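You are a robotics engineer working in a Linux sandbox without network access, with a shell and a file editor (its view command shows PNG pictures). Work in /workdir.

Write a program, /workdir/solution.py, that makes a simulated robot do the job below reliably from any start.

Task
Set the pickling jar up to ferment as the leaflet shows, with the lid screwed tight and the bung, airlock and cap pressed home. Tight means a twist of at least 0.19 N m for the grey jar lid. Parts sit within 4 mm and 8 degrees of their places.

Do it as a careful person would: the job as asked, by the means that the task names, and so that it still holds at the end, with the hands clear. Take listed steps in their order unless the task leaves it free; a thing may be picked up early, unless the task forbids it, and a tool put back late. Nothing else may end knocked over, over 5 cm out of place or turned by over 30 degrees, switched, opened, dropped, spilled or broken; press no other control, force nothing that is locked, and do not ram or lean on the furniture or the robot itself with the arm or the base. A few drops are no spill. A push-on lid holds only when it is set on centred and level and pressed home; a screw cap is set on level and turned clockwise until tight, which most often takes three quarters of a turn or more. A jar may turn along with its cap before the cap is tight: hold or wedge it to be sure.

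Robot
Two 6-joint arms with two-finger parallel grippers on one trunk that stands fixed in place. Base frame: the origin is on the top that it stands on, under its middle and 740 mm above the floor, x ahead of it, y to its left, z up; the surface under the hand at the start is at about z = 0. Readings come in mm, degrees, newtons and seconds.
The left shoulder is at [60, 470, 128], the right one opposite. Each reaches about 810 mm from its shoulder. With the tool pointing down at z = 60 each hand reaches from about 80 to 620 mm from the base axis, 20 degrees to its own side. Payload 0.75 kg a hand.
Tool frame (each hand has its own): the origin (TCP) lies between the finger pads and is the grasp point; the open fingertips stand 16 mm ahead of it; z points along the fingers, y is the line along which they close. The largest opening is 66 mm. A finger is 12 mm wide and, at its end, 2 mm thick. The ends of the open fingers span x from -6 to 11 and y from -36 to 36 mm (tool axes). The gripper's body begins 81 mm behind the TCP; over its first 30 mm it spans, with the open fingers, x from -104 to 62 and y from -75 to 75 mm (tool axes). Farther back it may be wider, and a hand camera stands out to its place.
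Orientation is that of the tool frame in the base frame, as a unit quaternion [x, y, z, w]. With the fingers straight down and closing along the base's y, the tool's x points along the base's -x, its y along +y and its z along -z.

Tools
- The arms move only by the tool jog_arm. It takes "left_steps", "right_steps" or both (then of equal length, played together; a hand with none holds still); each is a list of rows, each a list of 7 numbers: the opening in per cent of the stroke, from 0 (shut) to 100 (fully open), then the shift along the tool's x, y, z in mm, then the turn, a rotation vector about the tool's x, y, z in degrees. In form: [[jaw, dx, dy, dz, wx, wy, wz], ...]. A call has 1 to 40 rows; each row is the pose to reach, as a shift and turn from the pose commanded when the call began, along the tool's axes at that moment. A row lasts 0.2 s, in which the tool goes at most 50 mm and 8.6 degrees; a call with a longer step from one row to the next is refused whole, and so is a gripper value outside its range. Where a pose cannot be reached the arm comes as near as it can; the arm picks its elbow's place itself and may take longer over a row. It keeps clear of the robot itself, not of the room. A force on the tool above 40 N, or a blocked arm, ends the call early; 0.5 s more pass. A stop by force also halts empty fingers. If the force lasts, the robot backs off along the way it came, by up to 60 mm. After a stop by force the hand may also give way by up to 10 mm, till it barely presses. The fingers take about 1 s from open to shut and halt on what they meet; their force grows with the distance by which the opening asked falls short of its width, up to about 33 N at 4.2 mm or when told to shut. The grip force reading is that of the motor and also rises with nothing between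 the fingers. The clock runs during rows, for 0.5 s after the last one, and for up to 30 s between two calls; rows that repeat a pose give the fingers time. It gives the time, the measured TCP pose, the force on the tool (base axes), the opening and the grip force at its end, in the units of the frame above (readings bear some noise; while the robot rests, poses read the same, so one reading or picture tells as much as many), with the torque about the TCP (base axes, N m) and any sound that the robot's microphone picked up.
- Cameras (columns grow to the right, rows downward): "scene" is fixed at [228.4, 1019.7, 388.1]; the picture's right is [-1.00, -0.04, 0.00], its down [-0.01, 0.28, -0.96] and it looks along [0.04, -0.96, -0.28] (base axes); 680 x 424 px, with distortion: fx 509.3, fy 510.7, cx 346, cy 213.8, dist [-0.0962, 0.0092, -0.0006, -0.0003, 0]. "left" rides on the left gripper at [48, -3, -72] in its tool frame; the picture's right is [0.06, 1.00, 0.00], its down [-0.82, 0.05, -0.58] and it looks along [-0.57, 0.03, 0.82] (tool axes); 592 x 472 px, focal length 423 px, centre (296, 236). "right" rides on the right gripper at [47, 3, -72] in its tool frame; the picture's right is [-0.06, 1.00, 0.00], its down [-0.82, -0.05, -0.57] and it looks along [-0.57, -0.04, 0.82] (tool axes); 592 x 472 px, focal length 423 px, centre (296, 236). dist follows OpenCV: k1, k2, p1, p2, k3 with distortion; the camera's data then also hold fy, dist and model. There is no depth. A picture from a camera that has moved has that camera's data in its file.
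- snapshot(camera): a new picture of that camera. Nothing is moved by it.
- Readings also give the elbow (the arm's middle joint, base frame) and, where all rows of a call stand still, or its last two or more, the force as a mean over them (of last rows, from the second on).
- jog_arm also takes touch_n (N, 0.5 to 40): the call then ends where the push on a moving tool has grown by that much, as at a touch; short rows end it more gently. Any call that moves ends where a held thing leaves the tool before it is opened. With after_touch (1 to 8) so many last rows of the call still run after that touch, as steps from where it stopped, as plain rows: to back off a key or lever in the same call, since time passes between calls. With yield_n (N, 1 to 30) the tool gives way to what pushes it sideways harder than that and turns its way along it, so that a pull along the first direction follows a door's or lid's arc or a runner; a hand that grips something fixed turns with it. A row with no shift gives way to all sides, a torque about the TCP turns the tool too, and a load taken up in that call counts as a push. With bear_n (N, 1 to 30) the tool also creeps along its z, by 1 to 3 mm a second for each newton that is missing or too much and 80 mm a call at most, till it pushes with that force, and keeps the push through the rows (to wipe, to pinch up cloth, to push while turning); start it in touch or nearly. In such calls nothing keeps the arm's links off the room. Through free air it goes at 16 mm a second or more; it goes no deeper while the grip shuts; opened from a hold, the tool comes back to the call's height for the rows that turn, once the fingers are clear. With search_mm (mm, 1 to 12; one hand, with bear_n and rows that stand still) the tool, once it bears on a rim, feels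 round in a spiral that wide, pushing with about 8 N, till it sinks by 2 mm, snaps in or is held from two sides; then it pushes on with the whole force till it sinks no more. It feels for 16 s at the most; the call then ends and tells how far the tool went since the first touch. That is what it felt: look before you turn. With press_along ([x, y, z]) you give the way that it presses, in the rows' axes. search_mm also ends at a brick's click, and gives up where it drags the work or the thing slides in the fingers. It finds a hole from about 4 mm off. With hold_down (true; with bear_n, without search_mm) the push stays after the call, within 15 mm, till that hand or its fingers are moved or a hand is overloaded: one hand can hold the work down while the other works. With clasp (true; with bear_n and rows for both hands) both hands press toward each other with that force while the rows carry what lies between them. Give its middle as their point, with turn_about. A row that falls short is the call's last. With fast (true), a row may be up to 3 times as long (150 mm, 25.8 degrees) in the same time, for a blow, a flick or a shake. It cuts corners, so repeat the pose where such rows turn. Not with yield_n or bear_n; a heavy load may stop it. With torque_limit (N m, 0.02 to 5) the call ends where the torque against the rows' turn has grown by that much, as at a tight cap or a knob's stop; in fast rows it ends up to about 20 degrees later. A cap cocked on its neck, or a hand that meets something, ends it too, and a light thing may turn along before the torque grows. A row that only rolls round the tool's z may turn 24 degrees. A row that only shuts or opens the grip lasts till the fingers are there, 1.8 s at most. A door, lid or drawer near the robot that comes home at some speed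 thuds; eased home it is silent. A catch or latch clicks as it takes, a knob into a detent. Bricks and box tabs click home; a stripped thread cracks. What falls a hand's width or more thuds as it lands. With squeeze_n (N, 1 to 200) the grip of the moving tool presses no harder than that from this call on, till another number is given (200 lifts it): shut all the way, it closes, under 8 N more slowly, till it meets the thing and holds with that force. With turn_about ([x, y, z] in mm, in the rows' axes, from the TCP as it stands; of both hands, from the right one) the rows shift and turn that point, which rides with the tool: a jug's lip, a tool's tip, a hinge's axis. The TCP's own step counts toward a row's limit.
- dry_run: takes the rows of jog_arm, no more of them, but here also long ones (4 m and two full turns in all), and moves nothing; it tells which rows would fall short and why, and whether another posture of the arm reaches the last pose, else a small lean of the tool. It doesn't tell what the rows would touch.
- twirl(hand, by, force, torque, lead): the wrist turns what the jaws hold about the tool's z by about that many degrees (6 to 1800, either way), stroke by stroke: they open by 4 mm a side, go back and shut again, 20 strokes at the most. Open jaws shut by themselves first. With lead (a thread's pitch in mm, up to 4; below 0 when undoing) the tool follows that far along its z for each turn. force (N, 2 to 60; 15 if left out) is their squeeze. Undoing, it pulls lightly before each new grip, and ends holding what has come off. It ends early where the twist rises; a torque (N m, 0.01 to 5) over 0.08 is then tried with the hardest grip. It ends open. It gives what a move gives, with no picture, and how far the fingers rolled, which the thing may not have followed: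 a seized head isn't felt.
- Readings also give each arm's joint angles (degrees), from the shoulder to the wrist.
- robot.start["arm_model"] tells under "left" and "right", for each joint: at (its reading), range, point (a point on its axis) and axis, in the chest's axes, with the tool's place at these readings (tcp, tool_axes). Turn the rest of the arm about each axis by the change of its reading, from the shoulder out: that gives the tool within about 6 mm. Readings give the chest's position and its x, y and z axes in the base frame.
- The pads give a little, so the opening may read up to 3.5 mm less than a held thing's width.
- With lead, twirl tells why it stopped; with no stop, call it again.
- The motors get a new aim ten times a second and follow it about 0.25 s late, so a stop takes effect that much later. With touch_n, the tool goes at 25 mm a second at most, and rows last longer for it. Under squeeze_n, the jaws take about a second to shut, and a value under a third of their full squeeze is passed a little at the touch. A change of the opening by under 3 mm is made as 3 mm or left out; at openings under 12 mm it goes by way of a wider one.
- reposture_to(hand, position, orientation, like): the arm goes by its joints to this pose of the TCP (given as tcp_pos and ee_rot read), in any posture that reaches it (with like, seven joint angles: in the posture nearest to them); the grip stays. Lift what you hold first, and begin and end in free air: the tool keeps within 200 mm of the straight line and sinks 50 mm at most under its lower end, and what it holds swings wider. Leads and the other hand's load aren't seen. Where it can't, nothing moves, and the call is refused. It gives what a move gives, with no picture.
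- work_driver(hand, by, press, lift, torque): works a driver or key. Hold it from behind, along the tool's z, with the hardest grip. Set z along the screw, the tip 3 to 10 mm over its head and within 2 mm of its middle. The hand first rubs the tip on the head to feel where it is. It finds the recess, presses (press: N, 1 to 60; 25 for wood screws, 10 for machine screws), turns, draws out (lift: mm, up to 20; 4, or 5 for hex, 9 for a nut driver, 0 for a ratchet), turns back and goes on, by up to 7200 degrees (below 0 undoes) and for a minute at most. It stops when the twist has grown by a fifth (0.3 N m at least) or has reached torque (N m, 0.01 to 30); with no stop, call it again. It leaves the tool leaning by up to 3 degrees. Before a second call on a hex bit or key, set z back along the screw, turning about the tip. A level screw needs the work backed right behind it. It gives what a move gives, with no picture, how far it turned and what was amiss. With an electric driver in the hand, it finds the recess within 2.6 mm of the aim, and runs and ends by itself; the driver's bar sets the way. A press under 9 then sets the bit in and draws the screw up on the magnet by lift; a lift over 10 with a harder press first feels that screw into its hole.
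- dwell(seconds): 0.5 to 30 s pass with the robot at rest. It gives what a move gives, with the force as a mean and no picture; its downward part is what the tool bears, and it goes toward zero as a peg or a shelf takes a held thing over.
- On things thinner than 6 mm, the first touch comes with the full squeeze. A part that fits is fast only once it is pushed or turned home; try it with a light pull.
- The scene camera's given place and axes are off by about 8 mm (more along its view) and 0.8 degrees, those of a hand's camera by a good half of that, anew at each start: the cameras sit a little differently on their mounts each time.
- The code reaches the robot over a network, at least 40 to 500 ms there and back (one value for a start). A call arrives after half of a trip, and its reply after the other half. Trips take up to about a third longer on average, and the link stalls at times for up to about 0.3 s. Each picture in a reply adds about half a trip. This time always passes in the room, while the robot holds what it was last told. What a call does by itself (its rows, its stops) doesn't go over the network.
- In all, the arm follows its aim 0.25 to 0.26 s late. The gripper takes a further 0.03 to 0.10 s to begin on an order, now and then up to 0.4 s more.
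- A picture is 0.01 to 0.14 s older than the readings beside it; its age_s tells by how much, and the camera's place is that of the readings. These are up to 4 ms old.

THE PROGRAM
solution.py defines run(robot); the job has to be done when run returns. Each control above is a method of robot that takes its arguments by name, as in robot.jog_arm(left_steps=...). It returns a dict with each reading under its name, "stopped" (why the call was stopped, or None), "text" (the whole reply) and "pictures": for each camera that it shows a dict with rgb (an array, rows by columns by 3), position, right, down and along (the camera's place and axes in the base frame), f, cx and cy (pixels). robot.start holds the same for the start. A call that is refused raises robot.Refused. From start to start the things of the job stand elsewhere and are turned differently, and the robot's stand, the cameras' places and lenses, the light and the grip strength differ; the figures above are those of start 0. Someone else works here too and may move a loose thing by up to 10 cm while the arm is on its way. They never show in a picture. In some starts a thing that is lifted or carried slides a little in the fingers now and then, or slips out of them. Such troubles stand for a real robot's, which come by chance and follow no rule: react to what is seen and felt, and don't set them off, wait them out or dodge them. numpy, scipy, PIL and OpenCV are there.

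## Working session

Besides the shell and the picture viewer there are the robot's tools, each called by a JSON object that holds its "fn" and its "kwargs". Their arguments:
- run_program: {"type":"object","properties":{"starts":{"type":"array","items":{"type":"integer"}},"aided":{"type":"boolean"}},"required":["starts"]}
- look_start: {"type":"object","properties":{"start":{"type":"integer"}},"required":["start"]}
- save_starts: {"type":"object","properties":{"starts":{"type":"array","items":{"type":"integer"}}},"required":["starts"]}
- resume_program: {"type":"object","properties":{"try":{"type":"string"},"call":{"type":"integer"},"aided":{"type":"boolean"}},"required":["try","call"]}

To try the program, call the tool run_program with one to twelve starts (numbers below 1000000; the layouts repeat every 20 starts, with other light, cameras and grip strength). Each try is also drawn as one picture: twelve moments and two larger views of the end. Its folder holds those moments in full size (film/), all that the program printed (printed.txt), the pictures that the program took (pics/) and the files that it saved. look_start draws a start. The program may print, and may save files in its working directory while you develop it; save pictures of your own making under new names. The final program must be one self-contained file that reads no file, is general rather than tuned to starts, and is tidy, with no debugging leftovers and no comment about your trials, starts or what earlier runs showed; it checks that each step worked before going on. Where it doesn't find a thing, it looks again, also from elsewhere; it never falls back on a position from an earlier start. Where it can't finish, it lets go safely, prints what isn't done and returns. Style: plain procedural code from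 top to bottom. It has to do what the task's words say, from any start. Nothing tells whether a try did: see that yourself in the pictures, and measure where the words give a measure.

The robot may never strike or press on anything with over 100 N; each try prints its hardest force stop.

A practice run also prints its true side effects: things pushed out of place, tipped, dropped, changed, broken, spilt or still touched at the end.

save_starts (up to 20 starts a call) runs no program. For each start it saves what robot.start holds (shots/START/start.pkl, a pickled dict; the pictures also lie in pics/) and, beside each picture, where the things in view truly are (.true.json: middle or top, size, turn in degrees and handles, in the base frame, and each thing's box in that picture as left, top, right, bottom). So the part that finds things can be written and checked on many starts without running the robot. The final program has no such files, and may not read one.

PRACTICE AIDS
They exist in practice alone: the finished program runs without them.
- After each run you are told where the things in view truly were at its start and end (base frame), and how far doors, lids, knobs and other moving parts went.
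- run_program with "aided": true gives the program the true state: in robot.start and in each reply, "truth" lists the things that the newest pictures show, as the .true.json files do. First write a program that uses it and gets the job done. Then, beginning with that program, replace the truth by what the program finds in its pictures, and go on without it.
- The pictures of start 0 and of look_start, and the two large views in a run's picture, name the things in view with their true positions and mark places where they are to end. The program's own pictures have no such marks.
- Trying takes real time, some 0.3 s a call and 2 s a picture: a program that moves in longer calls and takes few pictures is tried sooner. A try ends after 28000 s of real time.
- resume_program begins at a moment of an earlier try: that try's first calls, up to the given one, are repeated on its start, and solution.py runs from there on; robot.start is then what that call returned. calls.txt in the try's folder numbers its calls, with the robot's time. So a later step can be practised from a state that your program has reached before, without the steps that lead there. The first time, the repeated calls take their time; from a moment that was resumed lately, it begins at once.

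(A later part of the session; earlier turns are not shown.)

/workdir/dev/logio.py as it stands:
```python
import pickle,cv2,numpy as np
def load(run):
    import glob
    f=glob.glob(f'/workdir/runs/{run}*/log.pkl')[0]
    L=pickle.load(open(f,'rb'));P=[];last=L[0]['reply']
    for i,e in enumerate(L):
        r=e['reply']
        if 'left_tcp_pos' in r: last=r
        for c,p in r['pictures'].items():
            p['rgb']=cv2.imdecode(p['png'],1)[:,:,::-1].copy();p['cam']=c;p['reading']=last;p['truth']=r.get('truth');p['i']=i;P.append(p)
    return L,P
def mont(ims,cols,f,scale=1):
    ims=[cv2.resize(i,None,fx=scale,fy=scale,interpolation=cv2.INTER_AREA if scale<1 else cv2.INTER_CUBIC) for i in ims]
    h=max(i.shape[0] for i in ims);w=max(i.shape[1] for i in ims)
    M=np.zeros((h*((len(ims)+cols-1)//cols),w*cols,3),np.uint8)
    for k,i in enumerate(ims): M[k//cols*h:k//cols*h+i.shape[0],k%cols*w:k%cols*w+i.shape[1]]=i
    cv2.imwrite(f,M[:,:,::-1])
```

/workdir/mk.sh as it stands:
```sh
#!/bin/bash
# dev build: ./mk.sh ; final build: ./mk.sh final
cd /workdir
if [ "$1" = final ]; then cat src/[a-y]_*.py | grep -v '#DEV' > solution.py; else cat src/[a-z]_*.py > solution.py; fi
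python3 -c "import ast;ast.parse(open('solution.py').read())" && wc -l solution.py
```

```bash
cd /workdir; cat src/e_motion.py src/f_looking.py src/g_planning.py
```

```text
# -------------------------------------------------------------------- motion

# The joints are soft and have friction: each stops short of its aim by a lag that
# depends on the way it came, and gives way to a load by its stiffness (N m per degree).
TYPICAL_LAG = np.array([0.16, 0.8, 0.42, 0.15, 0.25, 0.2])
STIFFNESS = np.radians([43, 265, 227, 10.4, 37, 10.4])
FULL_OPENING = 66.0

link = {}       # the robot and its latest reply
aim = {}        # hand -> the joint angles that it was last told
jaw = {}        # hand -> the opening that it was last told, in mm
lag = {}        # hand -> the lag of each joint going down and going up


class Trouble(Exception):
    """A step did not go as it should."""


def joints(hand):
    """The arm's joint readings, refined by the finer reading of the TCP's place."""
    reply, mirror = link["reply"], -SIDE[hand]
    q = np.array(reply[hand + "_joint angles"])[[0, 1, 3, 4, 5, 6]] * [mirror, 1, 1, mirror, 1, mirror]
    fine = nominal_joints(hand, np.array(reply[hand + "_tcp_pos"]), nominal_pose(hand, q)[1])
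    return fine if abs(fine - q).max() < 0.5 else q


def opening(hand):
    return link["reply"][hand + "_opening"]


def take_aim(hand):
    """Give the arm a known aim where it stands, since rows count from the last aim."""
    q, mirror = joints(hand), -SIDE[hand]
    place, frame = nominal_pose(hand, q)
    like = np.insert(q * [mirror, 1, 1, mirror, 1, mirror], 2, 0)
    aim[hand] = q
    try:
        link["reply"] = link["robot"].reposture_to(hand=hand, position=place.tolist(), like=like.tolist(),
                                                   orientation=Rotation.from_matrix(frame).as_quat().tolist())
    except link["robot"].Refused:
        pass


def send(aims, **options):
    """Play rows of joint aims, for one hand or both; tells why the robot stopped, if it did."""
    count, done = max(len(path) for path in aims.values()), 0
    aims = {hand: np.array(path)[np.minimum(np.arange(count), len(path) - 1)] for hand, path in aims.items()}
    while done < count:
        rows, length = {}, 40
        for hand, path in aims.items():
            origin, axes = nominal_pose(hand, aim[hand])
            places, frames = nominal_pose(hand, path[done:done + 40])
            turns = rotation_vector(axes.T @ frames)
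            rows[hand] = np.c_[np.full(len(turns), 100 * jaw[hand] / FULL_OPENING), (places - origin) @ axes, turns]
            length = min(length, np.argmax(np.r_[size(turns) > 160, True]))
        link["reply"] = link["robot"].jog_arm(**{h + "_steps": rows[h][:length].tolist() for h in rows}, **options)
        done += length
        for hand, path in aims.items():
            aim[hand] = joints(hand) if link["reply"]["stopped"] else path[done - 1]
        if link["reply"]["stopped"]:
            return link["reply"]["stopped"]


def paced(hand, corners, pace):
    """Rows along a joint-space polyline, easing in and out; pace 1 is the travelling speed."""
    fine = np.vstack([corners[0]] + [np.linspace(a, b, 21)[1:] for a, b in zip(corners, corners[1:])])
    places, frames = nominal_pose(hand, fine)
    turns = size(rotation_vector(np.swapaxes(frames[:-1], 1, 2) @ frames[1:]))
    effort = np.max([size(np.diff(places, axis=0)) / 32, turns / 6.8, abs(np.diff(fine, axis=0)).max(1) / 9], 0)
    effort = np.r_[0, np.cumsum(effort / pace + 1e-9)]
    count = int(np.ceil(effort[-1] + 1.5)) if effort[-1] > 0.5 else 1
    steps = np.minimum(np.minimum(np.arange(1, count + 1), np.arange(count, 0, -1)), 2)
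    marks = np.cumsum(steps) / steps.sum() * effort[-1]
    return np.array([np.interp(marks, effort, fine[:, j]) for j in range(6)]).T


def leading(hand, path):
    """Aims that lead each joint along the path by its lag."""
    last = joints(hand)
    lead, aims = np.clip(aim[hand] - last, -2 * TYPICAL_LAG, 2 * TYPICAL_LAG), []
    for q in path:
        moving = abs(q - last) > 0.03
        wanted = np.where(q > last, np.maximum(lead, lag[hand][1]), np.minimum(lead, lag[hand][0]))
        lead, last = np.where(moving, wanted, lead), np.where(moving, q, last)
        aims.append(q + lead)
    return np.array(aims)


def follow(paths, pace=1.0):
    """Move one hand or both through free air along joint-space corners."""
    before = {hand: joints(hand) for hand in paths}
    rows = {hand: paced(hand, [before[hand], *corners], pace) for hand, corners in paths.items()}
    stopped = send({hand: leading(hand, path) for hand, path in rows.items()})
    if stopped:
        for hand in paths:
            take_aim(hand)
        raise Trouble(f"the move was stopped ({stopped})")
    for hand, path in rows.items():
        q = joints(hand)
        last = q - np.vstack([before[hand], path])[-min(3, len(path) + 1)]
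        slack = np.clip(aim[hand] - q, -2 * TYPICAL_LAG, 2 * TYPICAL_LAG)
        for way, moved in enumerate((last < -0.15, last > 0.15)):
            lag[hand][way, moved] += 0.4 * (slack - lag[hand][way])[moved]


def jacobian(hand, q, point):
    """How a point in the tool frame shifts (mm) and how the tool turns for a degree of each joint."""
    points, frames = chain(hand, true_joints(q, errors[hand]))
    tip = points[-1] + frames[-1] @ point
    axes = np.array([frames[j][:, JOINT_AXIS[j]] for j in range(6)])
    return np.vstack([np.radians(np.cross(axes, tip - np.array(points[:6]))).T, axes.T])


def trim(hand, goal, point, tolerance, tries=4):
    """Nudge the joints, the freer ones first, till the point is at its goal.

    tolerance is what may remain across (mm), in height (mm) and in angle.
    """
    scale = np.repeat(tolerance, [2, 1, 3])[:, None] * np.array([[1], [1], [1], [1], [1], [3]])
    for _ in range(tries):
        q = joints(hand)
        slopes = jacobian(hand, q, point) / scale
        miss = slopes @ (goal - q)
        if max(size(miss[:2]), abs(miss[2]), size(miss[3:])) < 1:
            return
        free = np.ones(6, bool)
        for _ in range(2):
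            used = slopes * free
            step = np.linalg.solve(used.T @ used + np.diag(TYPICAL_LAG * 3), used.T @ miss)
            free &= abs(step) > 0.12 * TYPICAL_LAG + 0.02
        follow({hand: [q + step * free]})


def line(hand, start, goal):
    """Joint-space corners that keep the tool on a straight line."""
    (a, first), (b, second) = tool_pose(hand, start), tool_pose(hand, goal)
    turn = rotation_vector(second @ first.T)
    shares = np.linspace(0, 1, int(size(b - a) / 15) + 2)[1:-1]
    return [joints_for(hand, a + (b - a) * t, rotation(turn * t) @ first) for t in shares] + [goal]


def raised(hand, q, height, inward):
    """The posture q with the hand lifted to a height and drawn toward the shoulder."""
    place, frame = nominal_pose(hand, q)
    place = place + unit((SHOULDER[hand] - place) * [1, 1, 0]) * inward + UP * max(height - place[2], 0)
    lifted = nominal_joints(hand, place, frame, LONGEST_SPAN - 8)
    return np.clip(lifted + 360 * np.round((q - lifted) / 360), JOINT_LOW, JOINT_HIGH)


def route(hand, goal):
    """Corners of a short way to the goal that keeps clear of everything."""
    start, other = joints(hand), joints(OTHER[hand])

    def gaps(q):
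        return clearance(hand, q, max(opening(hand), jaw[hand]), held.get(hand), other=other)

    ends = gaps(np.array([start, goal]))
    low = min(nominal_pose(hand, q)[0][2] for q in (start, goal))
    ways = [[goal]] + [[raised(hand, start, low + rise, first), raised(hand, goal, low + rise, second), goal]
                       for first, second in ((0, 0), (0, 70), (70, 0), (70, 70), (150, 150))
                       for rise in range(0, 281, 40)]
    ways.sort(key=lambda way: len(paced(hand, [start, *way], 1.0)))
    best, best_way = -np.inf, None
    for way in ways:
        path = paced(hand, [start, *way], 0.5)
        places = nominal_pose(hand, path)[0]
        wanted = np.minimum(ends[0] - 3 + 0.3 * size(places - places[0]), ends[1] - 3 + 0.3 * size(places - places[-1]))
        spare = np.min(gaps(path) - np.minimum(wanted, 28))
        if spare > 0:
            return way
        if spare > best:
            best, best_way = spare, way
    if best < -14:
        raise Trouble("there is no clear way")
    return best_way


def travel(hand, goal):
    if abs(goal - joints(hand)).max() > 1.5:
        follow({hand: route(hand, goal)})


def set_jaw(hand, width, **options):
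    jaw[hand] = float(np.clip(width, 0, FULL_OPENING))
    if send({hand: [aim[hand]] * 2}, **options):
        take_aim(hand)


def give(hand, q, point, force):
    """How far beyond q the joints must be aimed to push on a point with this force."""
    return np.degrees(jacobian(hand, q, point)[:3].T @ force) / 1000 / STIFFNESS


def rest_posture(hand):
    return joints_for(hand, np.array([290.0, 430.0 * SIDE[hand], 300.0]), tool_frame(-70.0 * SIDE[hand], 0))


# ------------------------------------------------------------------- looking

# Views that cover the table, for the left hand: x, y, yaw, tilt.  The right hand mirrors them.
SURVEY = [(320, 200, -175, -15), (265, 185, -110, 0), (365, 175, -65, 5), (235, 335, -5, -10), (200, 270, 20, -5),
          (305, 170, 110, -15)]
SECOND_SURVEY = [(250, 330, 150, -10), (340, 330, -20, -15), (330, 160, -10, 12), (340, 150, -120, 5),
                 (190, 190, -60, -12), (230, 170, -150, -15)]

fitted = []     # names of the parts that are on the jar, from the bottom up


def survey_posture(hand, view):
    x, y, yaw, tilt = view
    return joints_for(hand, np.array([x, y * SIDE[hand], 290.0]), tool_frame(yaw * SIDE[hand], tilt))


def snapshot(hand):
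    return link["robot"].snapshot(camera=hand)["pictures"][hand]["rgb"]


def in_view(picture, thing):
    camera = camera_of(picture)
    depth = ((thing["at"] - camera[0]) @ camera[1])[2]
    reach = FOCAL * RADIUS[thing["kind"]] / max(depth, 1)
    return 40 < depth < 650 and np.all(abs(project(camera, thing["at"]) - CENTRE) < CENTRE + 0.5 * reach)


def unobstructed(picture, thing, others):
    """The picture with everything masked that stands in front of the thing."""
    camera, clear = camera_of(picture), picture["clear"].copy()
    way = thing["at"] - camera[0]
    for other in others:
        offset = other["at"] - camera[0]
        if 0 < offset @ unit(way) < size(way) and size(np.cross(offset, unit(way))) < 130:
            clear *= 1 - cv2.dilate(silhouette(other, camera), np.ones((5, 5), np.uint8))
    return clear


def feel_for_part(picture):
    """Measure how the held part lies in the hand."""
    hand, q = picture["hand"], picture["q"]
    part = in_world(hand, q, held[hand])
    frame = tool_pose(hand, q)[1]
    fit = fit_outline(picture, part, (), play=(3, 3, 3), lean=4, reaches=(12, 8, 5, 3, 2, 1.5))
    for shift, lean in ((4, 0), (8, 0), (-4, 0), (0, 10), (0, -10), (4, 20), (4, -20)):
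        if fit["support"] < 0.7:
            guess = dict(part, at=part["at"] + shift * frame[:, 2], axis=rotation(lean * frame[:, 1]) @ part["axis"])
            tried = fit_outline(picture, guess, (), play=(3, 3, 3), lean=4, reaches=(12, 8, 5, 3, 2, 1.5))
            fit = max(fit, tried, key=lambda f: f["support"])
    if fit["support"] > 0.4:
        held[hand] = in_tool(hand, q, fit)
    return fit


def look(hand):
    """Take a picture and bring all that it shows up to date; it lists the things that were seen."""
    picture = new_picture(hand, joints(hand), opening(hand), snapshot(hand))
    picture["seen"] = {}
    if hand in held:
        picture["part"] = feel_for_part(picture)
    carried = [in_world(h, joints(h), part) for h, part in held.items()]
    for name, thing in things.items():
        if name != "block" and in_view(picture, thing):
            others = [other for other in things.values() if other is not thing and other["kind"] != "block"] + carried
            if name in fitted:
                fit = dict(fit_outline(picture, thing, others, play=(2, 2, 4), reaches=(5, 3, 2, 1.5)), score=1.0)
            else:
                fit = examine(picture, thing, 12, others)
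            picture.setdefault("fits", {})[name] = fit
            if fit["score"] > 0.4 and fit["shown"] > 0.25 and fit["support"] > 0.5:
                picture["seen"][name] = fit
                record(picture, fit, thing)
    adjust()
    return picture


def survey():
    """Look over the table with both hands, and find the parts."""
    shots = [(hand, joints(hand), link["reply"]["pictures"][hand]["rgb"]) for hand in HANDS]
    for hand in HANDS:
        take_aim(hand)
    for views in (SURVEY, SECOND_SURVEY):
        for view in views:
            follow({hand: [survey_posture(hand, view)] for hand in HANDS})
            shots += [(hand, joints(hand), snapshot(hand)) for hand in HANDS]
        for hand in HANDS:
            measure_mount(hand, [rgb for own, _, rgb in shots if own == hand], opening(hand))
        map_table([new_picture(hand, q, opening(hand), rgb) for hand, q, rgb in shots])
        if all(name in things for names in NAMES.values() for name in names):
            return


# ------------------------------------------------------------------ planning

# Each kind's grip: its height above the part's base, its depth in the fingers, its width.
GRIP = {"plate": (20, 10, 12.8), "weight": (10, 10, 47.6), "lid": (37, 7, 43.8), "collar": (10.5, 10, 57.4),
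        "bung": (20.5, 10, 29.7), "airlock": (52, 6, 36), "float": (30, 10.5, 21.8), "cap": (10.5, 10, 43.6)}
YAWS, TILTS = np.arange(-180, 180, 15.0), np.arange(-90, 91, 5.0)
STAND_OFF = 65


def lying(thing):
    return abs(thing["axis"][2]) < 0.5


def approach_width(kind):
    return min(GRIP[kind][2] + 30, FULL_OPENING)


def grip_pose(thing, yaw, tilt):
    """The tool's pose for a grip; yaw and tilt count from the part's own axis."""
    height, depth, _ = GRIP[thing["kind"]]
    axis = thing["axis"]
    frame = spin(2, bearing(axis) * lying(thing)) @ spin(1, angle_between(UP, axis)) @ tool_frame(yaw, tilt)
    return thing["at"] + axis * (height - TALL[thing["kind"]] / 2) - depth * frame[..., 2], frame


def grip_costs(hand, thing, skip, rise=None):
    """What each tilt and yaw costs at a thing, and the postures.

    The hand comes along its fingers, or, with rise, from that far straight above.
    """
    tilt, yaw = np.meshgrid(TILTS, YAWS, indexing="ij")
    place, frame = grip_pose(thing, yaw, tilt)
    away = -STAND_OFF * frame[..., 2] if rise is None else rise * UP
    near, far = joints_for(hand, place, frame), joints_for(hand, place + away, frame)
    cost = strain(hand, near) + 0.5 * strain(hand, far)
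    cost[abs(near - far).max(-1) > 45] = np.inf
    if lying(thing):
        cost[(abs(frame[..., 2, 1]) > 0.01) | (frame[..., 2, 2] > -0.7)] = np.inf
    elif thing["kind"] != "airlock":
        cost[abs(tilt) > 45] = np.inf
    width = approach_width(thing["kind"]) if rise is None else GRIP[thing["kind"]][2] + 5
    usable = np.isfinite(cost)
    if usable.any():
        gap = np.minimum(clearance(hand, near[usable], width, skip=skip), clearance(hand, far[usable], width, skip=skip))
        cost[usable] += np.where(gap > -1, 4 * ramp(-gap, -16, 0) ** 2, np.inf)
    return cost, near


def best_grip(kind, starts, ends):
    """The cheapest hand, tilt and yaws, given each hand's costs where the part is and where it goes."""
    plans = []
    lean = (np.maximum(abs(TILTS) - 45, 0) if kind == "airlock" else TILTS) ** 2 / (200 if kind == "lid" else 500)
    for hand in HANDS:
        (first, pick), (second, put) = starts[hand], ends[hand]
        roll = abs(pick[:, :, None, 5] - put[:, None, :, 5]) + abs(pick[:, :, None, 5] - joints(hand)[5]) / 2
        total = first[:, :, None] + second[:, None, :] + lean[:, None, None] + roll / 400
        t, i, j = np.unravel_index(total.argmin(), total.shape)
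        plans.append({"hand": hand, "tilt": TILTS[t], "pick": YAWS[i], "put": YAWS[j], "cost": total[t, i, j]})
    return min(plans, key=lambda plan: plan["cost"])


def free_spots(name):
    """Places on the table where the part could be set down for a new grip."""
    thing = things[name]
    grid = np.array([[x, y, thing["at"][2]] for x in range(140, 501, 40) for y in range(-320, 321, 40)])
    room = room_gap(grid * [1, 1, 0] + 10 * UP, [name]) - max(RADIUS[thing["kind"]], TALL[thing["kind"]] / 2)
    spots = []
    for i in np.argsort(-np.minimum(room, 70) + abs(grid[:, 1]) / 20):
        if room[i] > 25 and all(size(grid[i] - spot) > 75 for spot in spots):
            spots.append(grid[i])
    axes = heading(np.arange(0, 360, 45.0)) if lying(thing) else [thing["axis"]]
    return [new_thing(thing["kind"], spot, axis) for spot in spots[:16] for axis in axes]


def plan_move(name, goal, rise):
    """How to take a part to its goal: directly, or first to a spot from where that goes better."""
    thing = things[name]
    starts = {hand: grip_costs(hand, thing, [name]) for hand in HANDS}
    ends = {hand: grip_costs(hand, goal, [name] + fitted[-1:], rise) for hand in HANDS}
    best = dict(best_grip(thing["kind"], starts, ends), spot=None)
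    for spot in free_spots(name) if best["cost"] > 4 else ():
        there = {hand: grip_costs(hand, spot, [name]) for hand in HANDS}
        first = best_grip(thing["kind"], starts, there)
        cost = 3 + 0.5 * first["cost"] + best_grip(thing["kind"], there, ends)["cost"]
        if cost < best["cost"]:
            best = dict(first, spot=spot, cost=cost)
    if not np.isfinite(best["cost"]):
        raise Trouble(f"no hand can take the {name} to its place")
    return best
```

```bash
cd /workdir; cat src/h_job.py src/z_dev.py; cat dev/lib.py dev/t_plan.py
```

```text
# ------------------------------------------------------------------ handling

def base_of(thing):
    return thing["at"] - thing["axis"] * TALL[thing["kind"]] / 2


def top_of(thing):
    return thing["at"] + thing["axis"] * TALL[thing["kind"]] / 2


def make_room(hand):
    """Take the other arm out of this one's way."""
    other = OTHER[hand]
    travel(other, rest_posture(other))


def pick_up(name, plan):
    hand, kind = plan["hand"], things[name]["kind"]

    def posture(back):
        place, frame = grip_pose(things[name], plan["pick"], plan["tilt"])
        return joints_for(hand, place - back * frame[:, 2], frame)

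    make_room(hand)
    jaw[hand] = FULL_OPENING
    travel(hand, posture(STAND_OFF))
    picture = look(hand)
    if name not in picture["seen"]:
        raise Trouble(f"the {name} is not where it was")
    if lying(things[name]):
        things[name]["axis"] = unit(picture["seen"][name]["axis"] * [1, 1, 0])
    jaw[hand] = approach_width(kind)
    follow({hand: line(hand, joints(hand), posture(22))}, 0.6)
    look(hand)
    follow({hand: line(hand, joints(hand), posture(0))}, 0.3)
    trim(hand, posture(0), np.array([0, 0, 10.0]), (1.0, 1.0, 1.0))
    set_jaw(hand, 0)
    held[hand] = in_tool(hand, joints(hand), things.pop(name))
    note('gripped', name, opening(hand), held[hand]['at'], held[hand]['axis'])  #DEV
    place, frame = tool_pose(hand, joints(hand))
    follow({hand: line(hand, joints(hand), joints_for(hand, place + 45 * UP, frame))}, 0.5)


def holding_posture(hand, base, axis, frame):
    """The posture, near the given tool frame, that puts the held part's base and axis there."""
    part = held[hand]
    frame = swing(frame @ part["axis"], axis) @ frame
    return joints_for(hand, base - frame @ base_of(part), frame)


def let_go(hand, name, rise):
    part = in_world(hand, joints(hand), held.pop(hand))
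    set_jaw(hand, opening(hand) + 9)
    place, frame = tool_pose(hand, joints(hand))
    follow({hand: line(hand, joints(hand), joints_for(hand, place + rise * UP, frame))}, 0.5)
    jaw[hand] = FULL_OPENING
    return part


def set_down(name, plan):
    hand, spot = plan["hand"], plan["spot"]
    frame = grip_pose(spot, plan["put"], plan["tilt"])[1]
    travel(hand, holding_posture(hand, base_of(spot) + 35 * UP, spot["axis"], frame))
    look(hand)
    goal = holding_posture(hand, base_of(spot) - 1.5 * UP, spot["axis"], frame)
    follow({hand: line(hand, joints(hand), goal)}, 0.3)
    part = let_go(hand, name, 60)
    things[name] = new_thing(spot["kind"], [*part["at"][:2], spot["at"][2]], spot["axis"])


def seat_for(kind):
    """Where a part's base goes: the point where it enters, and how far it sinks from there."""
    jar = things["jar"]
    if kind == "plate":
        return np.r_[jar["at"][:2], 126], 38
    if kind == "weight":
        return top_of(things["plate"]), 32.2 - 15 * (len(fitted) - 1)
    if kind == "lid":
        return np.r_[jar["at"][:2], 126], 16
    if kind == "collar":
        return top_of(things["lid"]), 30.4
    if kind == "bung":
        return top_of(things["lid"]), 12.4
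    if kind == "airlock":
        return top_of(things["bung"]), 18
    return top_of(things["airlock"]), 46 if kind == "float" else 13


DEEPEST = {"weight": 19, "float": 25}


def bear(hand, goal, force, rows=3):
    point = base_of(held[hand])
    start = aim[hand]
    end = leading(hand, [goal])[0] + give(hand, goal, point, -force * UP)
    stopped = send({hand: np.linspace(start, end, rows + 1)[1:].tolist() + [end] * 2})
    state(hand, f'bear {force} {stopped}')  #DEV


def put_on_jar(name, plan):
    hand = plan["hand"]
    kind = held[hand]["kind"]
    frame = tool_frame(plan["put"], plan["tilt"])

    def posture(above):
        return holding_posture(hand, seat_for(kind)[0] + above * UP, UP, frame)

    travel(hand, posture(25))
    picture = look(hand)
    note('in hand', round(picture['part']['support'], 2), held[hand]['at'], held[hand]['axis'])  #DEV
    follow({hand: line(hand, joints(hand), posture(5))}, 0.3)
    state(hand, 'before trim')  #DEV
    trim(hand, posture(5), base_of(held[hand]), (0.5, 2.0, 0.7))
    look(hand)
    state(hand, 'after trim')  #DEV
    depth = min(seat_for(kind)[1], DEEPEST.get(kind, 99))
    for d in (4, depth):
        goal = posture(-d)
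        send({hand: leading(hand, paced(hand, [joints(hand), *line(hand, joints(hand), goal)], 0.15))})
        state(hand, f'down {d}')  #DEV
    if kind in ("plate", "collar", "lid"):
        bear(hand, goal, 4)
    if kind in ("bung", "airlock", "cap"):
        for force in (5, 10, 15, 20, 25, 30):
            bear(hand, goal, force)
            look(hand)
            if link["reply"]["stopped"]:
                break
    if kind == "lid":
        look(hand)
        screw(hand)
    send({hand: [joints(hand)] * 3})
    state(hand, 'relaxed')  #DEV
    part = let_go(hand, name, 70)
    entry, depth = seat_for(kind)
    things[name] = new_thing(kind, [*part["at"][:2], entry[2] - depth + TALL[kind] / 2], UP, 4)
    fitted.append(name)
    look(hand)
    report(name)  #DEV


def screw(hand):
    for stroke in range(3):
        q0 = joints(hand)
        while aim[hand][5] < 150:
            rows = aim[hand] + np.outer([5, 10, 15], [0, 0, 0, 0, 0, 1])
            send({hand: rows})
            state(hand, f'turn {joints(hand)[5] - q0[5]:.0f} slack {(aim[hand] - joints(hand))[5]:.2f}')  #DEV
            if (aim[hand] - joints(hand))[5] > 2.5:
                look(hand)
                return
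        look(hand)
        pressed = aim[hand]
        send({hand: [joints(hand)] * 2})
        set_jaw(hand, 58)
        send({hand: np.linspace(aim[hand], np.r_[aim[hand][:5], -150], 42)[1:]})
        set_jaw(hand, 0)
        send({hand: [np.r_[pressed[:5], -150]] * 2})


def fit_part(name):
    kind = things[name]["kind"]
    for _ in range(3):
        entry, depth = seat_for(kind)
        depth = min(depth, DEEPEST.get(kind, 99))
        plan = plan_move(name, new_thing(kind, entry + (TALL[kind] / 2 - depth) * UP), depth + 25)
        note('plan', name, {k: v if k != 'spot' or v is None else v['at'] for k, v in plan.items()})  #DEV
        pick_up(name, plan)
        if plan["spot"] is None:
            return put_on_jar(name, plan)
        set_down(name, plan)


def start_up(robot):
    link.update(robot=robot, reply=robot.start)
    for store in (things, sightings, leaflet, held, fitted):
        store.clear()
    for hand in HANDS:
        errors[hand], mount[hand] = np.zeros(len(ERROR_SPREAD)), CAMERA_PLACE[hand]
        aim[hand], jaw[hand], lag[hand] = joints(hand), FULL_OPENING, np.outer([-1, 1], TYPICAL_LAG)


ORDER = ("plate", "first weight", "second weight", "lid", "collar", "bung", "airlock", "float", "cap")


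def run(robot):
    start_up(robot)
    survey()
    for name in ORDER:
        fit_part(name)


# ---- development only
import pickle, copy, time, traceback
np.set_printoptions(precision=1, suppress=True, linewidth=200)
DEV = {'log': [], 'lines': [], 'truth': {}, 'looks': [], 'n': 0, 't0': time.time()}


class Tap:
    def __init__(s, robot):
        s.robot, s.start, s.Refused = robot, robot.start, robot.Refused
        s.add('start', {}, robot.start)

    def add(s, n, k, r):
        e = {a: b for a, b in r.items() if a not in ('pictures', 'text')}
        e['png'] = {c: cv2.imencode('.png', p['rgb'][:, :, ::-1])[1] for c, p in r.get('pictures', {}).items()}
        DEV['log'].append(dict(call=n, args=k, reply=e))
        extra = [l for l in r.get('text', '').split('\n') if l and not l.startswith(('left_', 'right_', 'clock', 'chest', 'truth'))]
        if n in ('jog_arm', 'twirl') and extra:
            note('   >>', ' | '.join(extra)[:200])
        for t in r.get('truth') or []:
            key = t['name'].split()[-1]
            DEV['truth'].setdefault(key, []).append((len(DEV['log']), t))

    def __getattr__(s, n):
        def f(**k):
            DEV['n'] += 1
            r = getattr(s.robot, n)(**k)
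            s.add(n, k, r)
            return r
        return f


def note(*a):
    DEV['lines'].append(f"[{DEV['n']} {link['reply']['clock']:.0f}] " + ' '.join(str(np.round(x, 2)) if isinstance(x, float) else str(x) for x in a))


def state(hand, what):
    r = link['reply']
    part = in_world(hand, joints(hand), held[hand])
    entry = seat_for(part['kind'])[0] if part['kind'] not in [things[n]['kind'] for n in fitted] or part['kind'] == 'weight' else np.r_[things['jar']['at'][:2], 0]
    note('  ', what, 'base', base_of(part) - entry, 'tilt', np.degrees(part['axis'][:2]), 'F', r.get(hand + '_mean force', r[hand + '_contact_force']), 'Mz', r[hand + '_ft_torque'][2], 'open', opening(hand))


def latest(kind):
    rows = DEV['truth'].get(kind)
    if not rows:
        return []
    return [t for n, t in rows if n == rows[-1][0]]


def report(name):
    jar = latest('jar')
    if jar:
        c = np.array(jar[0]['centre']) * [1, 1, 0]
        ts = [t for t in latest(things[name]['kind']) if size((np.array(t['centre']) - c)[:2]) < 60]
        note('placed', name, 'mine', things[name]['at'] - things['jar']['at'] * [1, 1, 0], 'true', [((np.array(t['centre']) - c).tolist(), t.get('tilt'), t.get('yaw')) for t in ts], 'jar', jar[0]['centre'], jar[0]['yaw'])


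plain_look, plain_run = look, run


def look(hand):
    before = copy.deepcopy((dict(things), dict(held), dict(errors), dict(mount), list(fitted)))
    p = plain_look(hand)
    DEV['looks'].append(dict(n=DEV['n'], i=len(DEV['log']) - 1, hand=hand, q=p['q'], opening=opening(hand), before=before, fits=p.get('fits', {}), part=p.get('part'), other=joints(OTHER[hand])))
    text = ' '.join(f"{n[:6]}:{f['support']:.2f}/{f['shown']:.1f}{np.round(f['at'] - before[0][n]['at'], 1)}" for n, f in p.get('fits', {}).items() if f['shown'] > 0 and (n in fitted[-2:] or n == 'jar' or size(f['at'] - camera_of(p)[0]) < 190))
    if hand in held:
        ts = [t for t in latest(held[hand]['kind']) if t['centre'][2] > 60]
        if ts and latest('jar'):
            w = in_world(hand, p['q'], held[hand])
            text += f" HELD {p['part']['support']:.2f} mine {w['at'] - things['jar']['at'] * [1, 1, 0]} true {np.array(max(ts, key=lambda t: t['centre'][2])['centre']) - np.array(latest('jar')[0]['centre']) * [1, 1, 0]} tilt {ts[0].get('tilt')}"
    note('   look', hand[0], text)
    return p


def run(robot):
    try:
        plain_run(Tap(robot))
    except Exception:
        DEV['lines'].append(traceback.format_exc()[-900:])
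        print(DEV['lines'][-1][-300:])
    finally:
        open('notes.txt', 'w').write('\n'.join(DEV['lines']) + '\n')
        pickle.dump(dict(log=DEV['log'], looks=DEV['looks'], sightings=sightings, errors=errors, mount=mount, things=things, leaflet=leaflet, lag=lag), open('dev.pkl', 'wb'))
        print(f"{time.time() - DEV['t0']:.0f}s real, cpu {time.process_time():.0f}")
import sys,glob,json,pickle,time,os
sys.path.insert(0,'/workdir/dev')
from logio import load,mont
for f in sorted(glob.glob('/workdir/src/[a-y]_*.py')): exec(compile(open(f).read(),f,'exec'),globals())
np.set_printoptions(precision=2,suppress=True,linewidth=200)
def readq(r,h):
    q=np.array(r[h+'_joint angles'])[[0,1,3,4,5,6]]*[-SIDE[h],1,1,-SIDE[h],1,-SIDE[h]]
    return nominal_joints(h,np.array(r[h+'_tcp_pos']),nominal_pose(h,q)[1])
def reset():
    for h in HANDS: errors[h]=np.zeros(len(ERROR_SPREAD));mount[h]=CAMERA_PLACE[h].copy()
    things.clear();sightings.clear();leaflet.clear()
def truth_of(start):
    out={}
    for f in glob.glob(f'/workdir/shots/{start%20}/pics/*.true.json'):
        d=json.load(open(f));d=d if isinstance(d,list) else d.get('things',d)
        for t in d: out[t['name'].split()[-1],tuple(np.round(t['centre'][:2]))]=t
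    return list(out.values())
def draw(pic,ths,sc=1,others=()):
    im=cv2.resize(pic['image'].astype(np.uint8),None,fx=sc,fy=sc,interpolation=cv2.INTER_CUBIC);cam=camera_of(pic)
    for c in cv2.findContours(pic['clear'].astype(np.uint8),cv2.RETR_LIST,cv2.CHAIN_APPROX_SIMPLE)[0]: cv2.polylines(im,[(c*sc).astype(np.int32)],True,(90,90,200))
    for t in ths:
        if t['kind']=='block' or ((t['at']-cam[0])@cam[1])[2]<20: continue
        o,_=outline(t,cam[0]);X=t['at']+o;X=X[~hidden(X,cam[0],[t,*others])]
        for u in project(cam,X): cv2.circle(im,tuple(int(z) for z in np.round((u+.5)*sc-.5)),0 if sc<1.5 else 1,(0,255,255),-1)
    return im
exec(open('/workdir/dev/lib.py').read())
def note(*a): pass
def fake_reply(Q):
    r={}
    for h,q in Q.items():
        m=-SIDE[h];r[h+'_joint angles']=np.insert(q*[m,1,1,m,1,m],2,0);r[h+'_tcp_pos']=nominal_pose(h,q)[0];r[h+'_opening']=66
    return r
for st in map(int,sys.argv[1:]):
    L,P=load(f'00{7 if st<30 and st!=28 else 8}_start{st}');P=P[3:15];reset();fitted.clear();held.clear()
    f=f'/workdir/tmp/world{st}.pkl'
    if not os.path.exists(f):
        for h in HANDS: measure_mount(h,[p['rgb'] for p in P if p['cam']==h],66)
        map_table([new_picture(p['cam'],readq(p['reading'],p['cam']),66,p['rgb']) for p in P])
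        if 'plate' not in things: things['plate']=new_thing('plate',[311,211,18])
        pickle.dump((things,leaflet,errors,mount),open(f,'wb'))
    for a,b in zip((things,leaflet,errors,mount),pickle.load(open(f,'rb'))): a.update(b)
    Q={h:rest_posture(h) for h in HANDS};link['reply']=fake_reply(Q);out=[];t0=time.time()
    for h in HANDS: jaw[h]=66
    for name in ORDER:
        kind=things[name]['kind']
        for _ in range(3):
            entry,full=seat_for(kind);depth=min(full,DEEPEST.get(kind,99))
            try: plan=plan_move(name,new_thing(kind,entry+(TALL[kind]/2-depth)*UP),depth+25)
            except Trouble: out.append(name+' FAIL');break
            out.append(f"{name[:3]}:{plan['hand'][0]}{plan['tilt']:.0f}({plan['cost']:.1f})"+('>' if plan['spot'] else ''))
            if plan['spot'] is None: break
            things[name]=plan['spot']
        things[name]=new_thing(kind,entry+(TALL[kind]/2-full)*UP);fitted.append(name)
    print(st,' '.join(out),f'{time.time()-t0:.0f}s')
```

```bash
cd /workdir; sed -i 's|/ (200 if kind == "lid" else 500)|/ (20 if kind == "lid" else 500)|' src/g_planning.py; ./mk.sh; python3 dev/t_plan.py 23 25 30 31 38
```

```text
1423 solution.py
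23 pla:l0(0.1) fir:l20(4.7) sec:l0(1.8) lid:r0(0.0) col:l0(0.4) bun:l0(3.0) air:r-45(2.4) flo:r10(0.4) cap:r5(1.6) 2s
25 pla:r10(0.5) fir:l0(5.4)> fir:r0(2.4) sec:l25(5.7) lid:r0(0.0) col:l25(3.0) bun:r-5(3.3) air:l60(2.4) flo:r0(0.2) cap:r20(2.3) 3s
30 pla:r0(0.1) fir:l0(5.2)> fir:r0(2.2) sec:l5(4.9)> sec:r0(1.8) lid:r0(0.6) col:r0(0.4) bun:r0(3.0) air:r55(1.4) flo:r0(0.0) cap:r0(1.5) 3s
31 pla:r5(0.3) fir:l10(3.1) sec:l10(3.0) lid:r0(0.0) col:r10(0.8) bun:r0(3.3) air:l50(1.3) flo:r0(0.0) cap:r20(2.3) 1s
38 pla:l10(1.3) fir:r5(3.0) sec:r0(1.9) lid:r0(0.0) col:r10(0.8) bun:r0(3.0) air:r-45(1.2) flo:r0(0.0) cap:r0(1.4) 1s
```

View /workdir/start0/pics/000_scene.png

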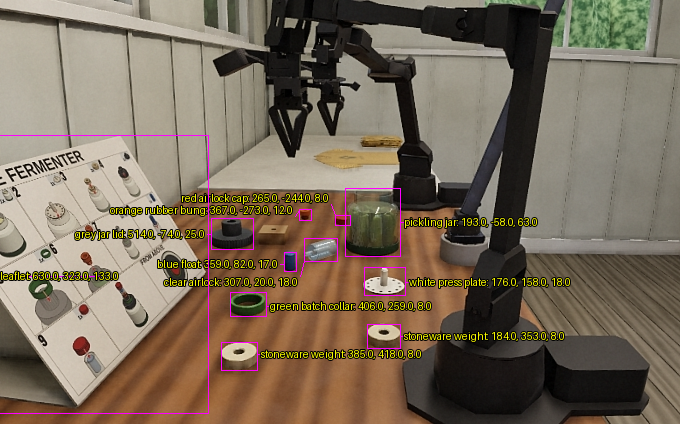

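{"fn": "run_program", "kwargs": {"starts": [23,31,38,30], "aided": true}}

```text
start 23: the program ran to its end; ended at 298 s after 201 calls; force stops 0; side effects: none; picture: runs/009_start23/film.png
truly, at the start (base frame, mm): pickling jar middle [141.0, -3.0, 63.0], turned -82.0 degrees; white press plate middle [198.0, 187.0, 18.0], turned 3.0 degrees; stoneware weight middle [494.0, 7.0, 8.0], turned 90.0 degrees; stoneware weight middle [327.0, 246.0, 8.0], turned 70.0 degrees; green batch collar middle [220.0, 382.0, 8.0], turned -68.0 degrees; blue float middle [241.0, -357.0, 17.0], turned 62.0 degrees; grey jar lid middle [326.0, -276.0, 25.0], turned -4.0 degrees; orange rubber bung middle [288.0, 72.0, 12.0], turned -175.0 degrees; clear airlock middle [200.0, -237.0, 18.0], turned 31.0 degrees; red airlock cap middle [346.0, 3.0, 8.0], turned -51.0 degrees; leaflet middle [574.0, 315.0, 133.0], turned -91.0 degrees
truly, at the end (base frame, mm): pickling jar middle [140.0, -3.0, 63.0], turned -82.0 degrees; white press plate middle [141.0, -1.0, 106.0], turned -13.0 degrees; stoneware weight middle [142.0, -2.0, 100.0], turned 25.0 degrees; green batch collar middle [220.0, 382.0, 8.0], turned -68.0 degrees; blue float middle [241.0, -357.0, 17.0], turned 62.0 degrees; grey jar lid middle [140.0, -3.0, 138.0], turned 79.0 degrees; orange rubber bung middle [288.0, 72.0, 12.0], turned -175.0 degrees; clear airlock middle [200.0, -237.0, 18.0], turned 31.0 degrees; red airlock cap middle [346.0, 3.0, 8.0], turned -51.0 degrees; leaflet middle [574.0, 315.0, 133.0], turned -91.0 degrees
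", line 1337, in run
    fit_part(name)
    ~~~~~~~~^^^^^^
  File "solution.py", line 1315, in fit_part
    pick_up(name, plan)
    ~~~~~~~^^^^^^^^^^^^
  File "solution.py", line 1176, in pick_up
    raise Trouble(f"the {name} is not where it was")
<run_path>.Trouble: the collar is not where it was

802s real, cpu 36

start 31: the program ran to its end; ended at 403 s after 277 calls; force stops 1, the hardest at 46 N; side effects: pickle airlock is still touched; picture: runs/009_start31/film.png
truly, at the start (base frame, mm): pickling jar middle [157.0, -80.0, 63.0], turned 75.0 degrees; white press plate middle [326.0, 31.0, 18.0], turned -64.0 degrees; stoneware weight middle [186.0, 259.0, 8.0], turned 126.0 degrees; stoneware weight middle [476.0, 160.0, 8.0], turned -83.0 degrees; green batch collar middle [456.0, -33.0, 8.0], turned 46.0 degrees; blue float middle [256.0, -225.0, 17.0], turned -29.0 degrees; grey jar lid middle [398.0, -267.0, 25.0], turned 106.0 degrees; clear airlock middle [193.0, 70.0, 18.0], turned -18.0 degrees; red airlock cap middle [608.0, -151.0, 8.0], turned 157.0 degrees; leaflet middle [649.0, 331.0, 133.0], turned -90.0 degrees
truly, at the end (base frame, mm): pickling jar middle [155.0, -79.0, 64.0], turned 74.0 degrees; white press plate middle [155.0, -80.0, 107.0], turned -45.0 degrees; stoneware weight middle [275.0, 274.0, 8.0], turned 123.0 degrees; stoneware weight middle [154.0, -80.0, 100.0], turned -128.0 degrees; green batch collar middle [155.0, -78.0, 140.0], turned 65.0 degrees; blue float middle [256.0, -225.0, 17.0], turned -29.0 degrees; grey jar lid middle [155.0, -78.0, 137.0], turned 104.0 degrees; orange rubber bung middle [155.0, -78.0, 163.0], turned 11.0 degrees; clear airlock middle [154.0, -77.0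, 194.0], turned 105.0 degrees; red airlock cap middle [608.0, -151.0, 8.0], turned 157.0 degrees
ine 1365, in f
    r = getattr(s.robot, n)(**k)
    return self._answer()
           ~~~~~~~~~~~~^^
Refused: row 1 steps farther than a row can; nothing moved

1052s real, cpu 28

start 38: the program ran to its end; ended at 599 s after 341 calls; force stops 0; side effects: none; picture: runs/009_start38/film.png
truly, at the start (base frame, mm): pickling jar middle [138.0, -85.0, 63.0], turned -154.0 degrees; white press plate middle [233.0, 224.0, 18.0], turned -90.0 degrees; stoneware weight middle [346.0, 39.0, 8.0], turned 169.0 degrees; stoneware weight middle [332.0, -93.0, 8.0], turned -41.0 degrees; green batch collar middle [178.0, 115.0, 8.0], turned -155.0 degrees; blue float middle [418.0, -82.0, 17.0], turned -130.0 degrees; grey jar lid middle [399.0, -415.0, 25.0], turned -110.0 degrees; orange rubber bung middle [24.0, -240.0, 12.0], turned 25.0 degrees; clear airlock middle [427.0, -211.0, 18.0], turned -40.0 degrees; red airlock cap middle [184.0, -323.0, 8.0], turned 132.0 degrees; leaflet middle [528.0, 230.0, 133.0], turned -91.0 degrees
truly, at the end (base frame, mm): pickling jar middle [137.0, -86.0, 63.0], turned -154.0 degrees; white press plate middle [137.0, -85.0, 106.0], turned -164.0 degrees; stoneware weight middle [138.0, -85.0, 100.0], turned -25.0 degrees; green batch collar middle [136.0, -87.0, 142.0], turned -166.0 degrees; blue float middle [3.0, -89.0, 11.0], turned 71.0 degrees; grey jar lid middle [137.0, -86.0, 139.0], turned 111.0 degrees; orange rubber bung middle [137.0, -86.0, 164.0], turned -3.0 degrees; clear airlock middle [136.0, -86.0, 197.0], turned -171.0 degrees; red airlock cap middle [24.0, -333.0, 8.0],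 turned -158.0 degrees; leaflet middle [528.0, 230.0, 133.0], turned -91.0 degrees
1539s real, cpu 34

start 30: the program ran to its end; ended at 503 s after 376 calls; force stops 1, the hardest at 42 N; side effects: none; picture: runs/009_start30/film.png
truly, at the start (base frame, mm): pickling jar middle [102.0, -219.0, 63.0], turned -12.0 degrees; white press plate middle [248.0, -5.0, 18.0], turned 115.0 degrees; stoneware weight middle [375.0, 114.0, 8.0], turned 28.0 degrees; stoneware weight middle [462.0, 105.0, 8.0], turned 56.0 degrees; green batch collar middle [284.0, -206.0, 8.0], turned -116.0 degrees; blue float middle [298.0, -112.0, 17.0], turned -135.0 degrees; grey jar lid middle [498.0, -125.0, 25.0], turned 124.0 degrees; orange rubber bung middle [323.0, -279.0, 12.0], turned 3.0 degrees; clear airlock middle [490.0, -395.0, 18.0], turned 59.0 degrees; red airlock cap middle [502.0, -272.0, 8.0], turned 118.0 degrees; leaflet middle [642.0, 228.0, 133.0], turned -91.0 degrees
truly, at the end (base frame, mm): pickling jar middle [102.0, -221.0, 63.0], turned -13.0 degrees; white press plate middle [102.0, -219.0, 106.0], turned 128.0 degrees; stoneware weight middle [102.0, -219.0, 100.0], turned -4.0 degrees; stoneware weight middle [102.0, -219.0, 115.0], turned 40.0 degrees; green batch collar middle [102.0, -221.0, 142.0], turned -81.0 degrees; blue float middle [101.0, -222.0, 212.0], turned -108.0 degrees; grey jar lid middle [102.0, -221.0, 139.0], turned -33.0 degrees; orange rubber bung middle [102.0, -221.0, 164.0], turned 56.0 degrees; clear airlock middle [102.0, -221.0, 196.0], turned -109.0 degrees; red airlock cap middle [102.0, -221.0, 230.0], turned 177.0 degrees
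1349s real, cpu 27
```

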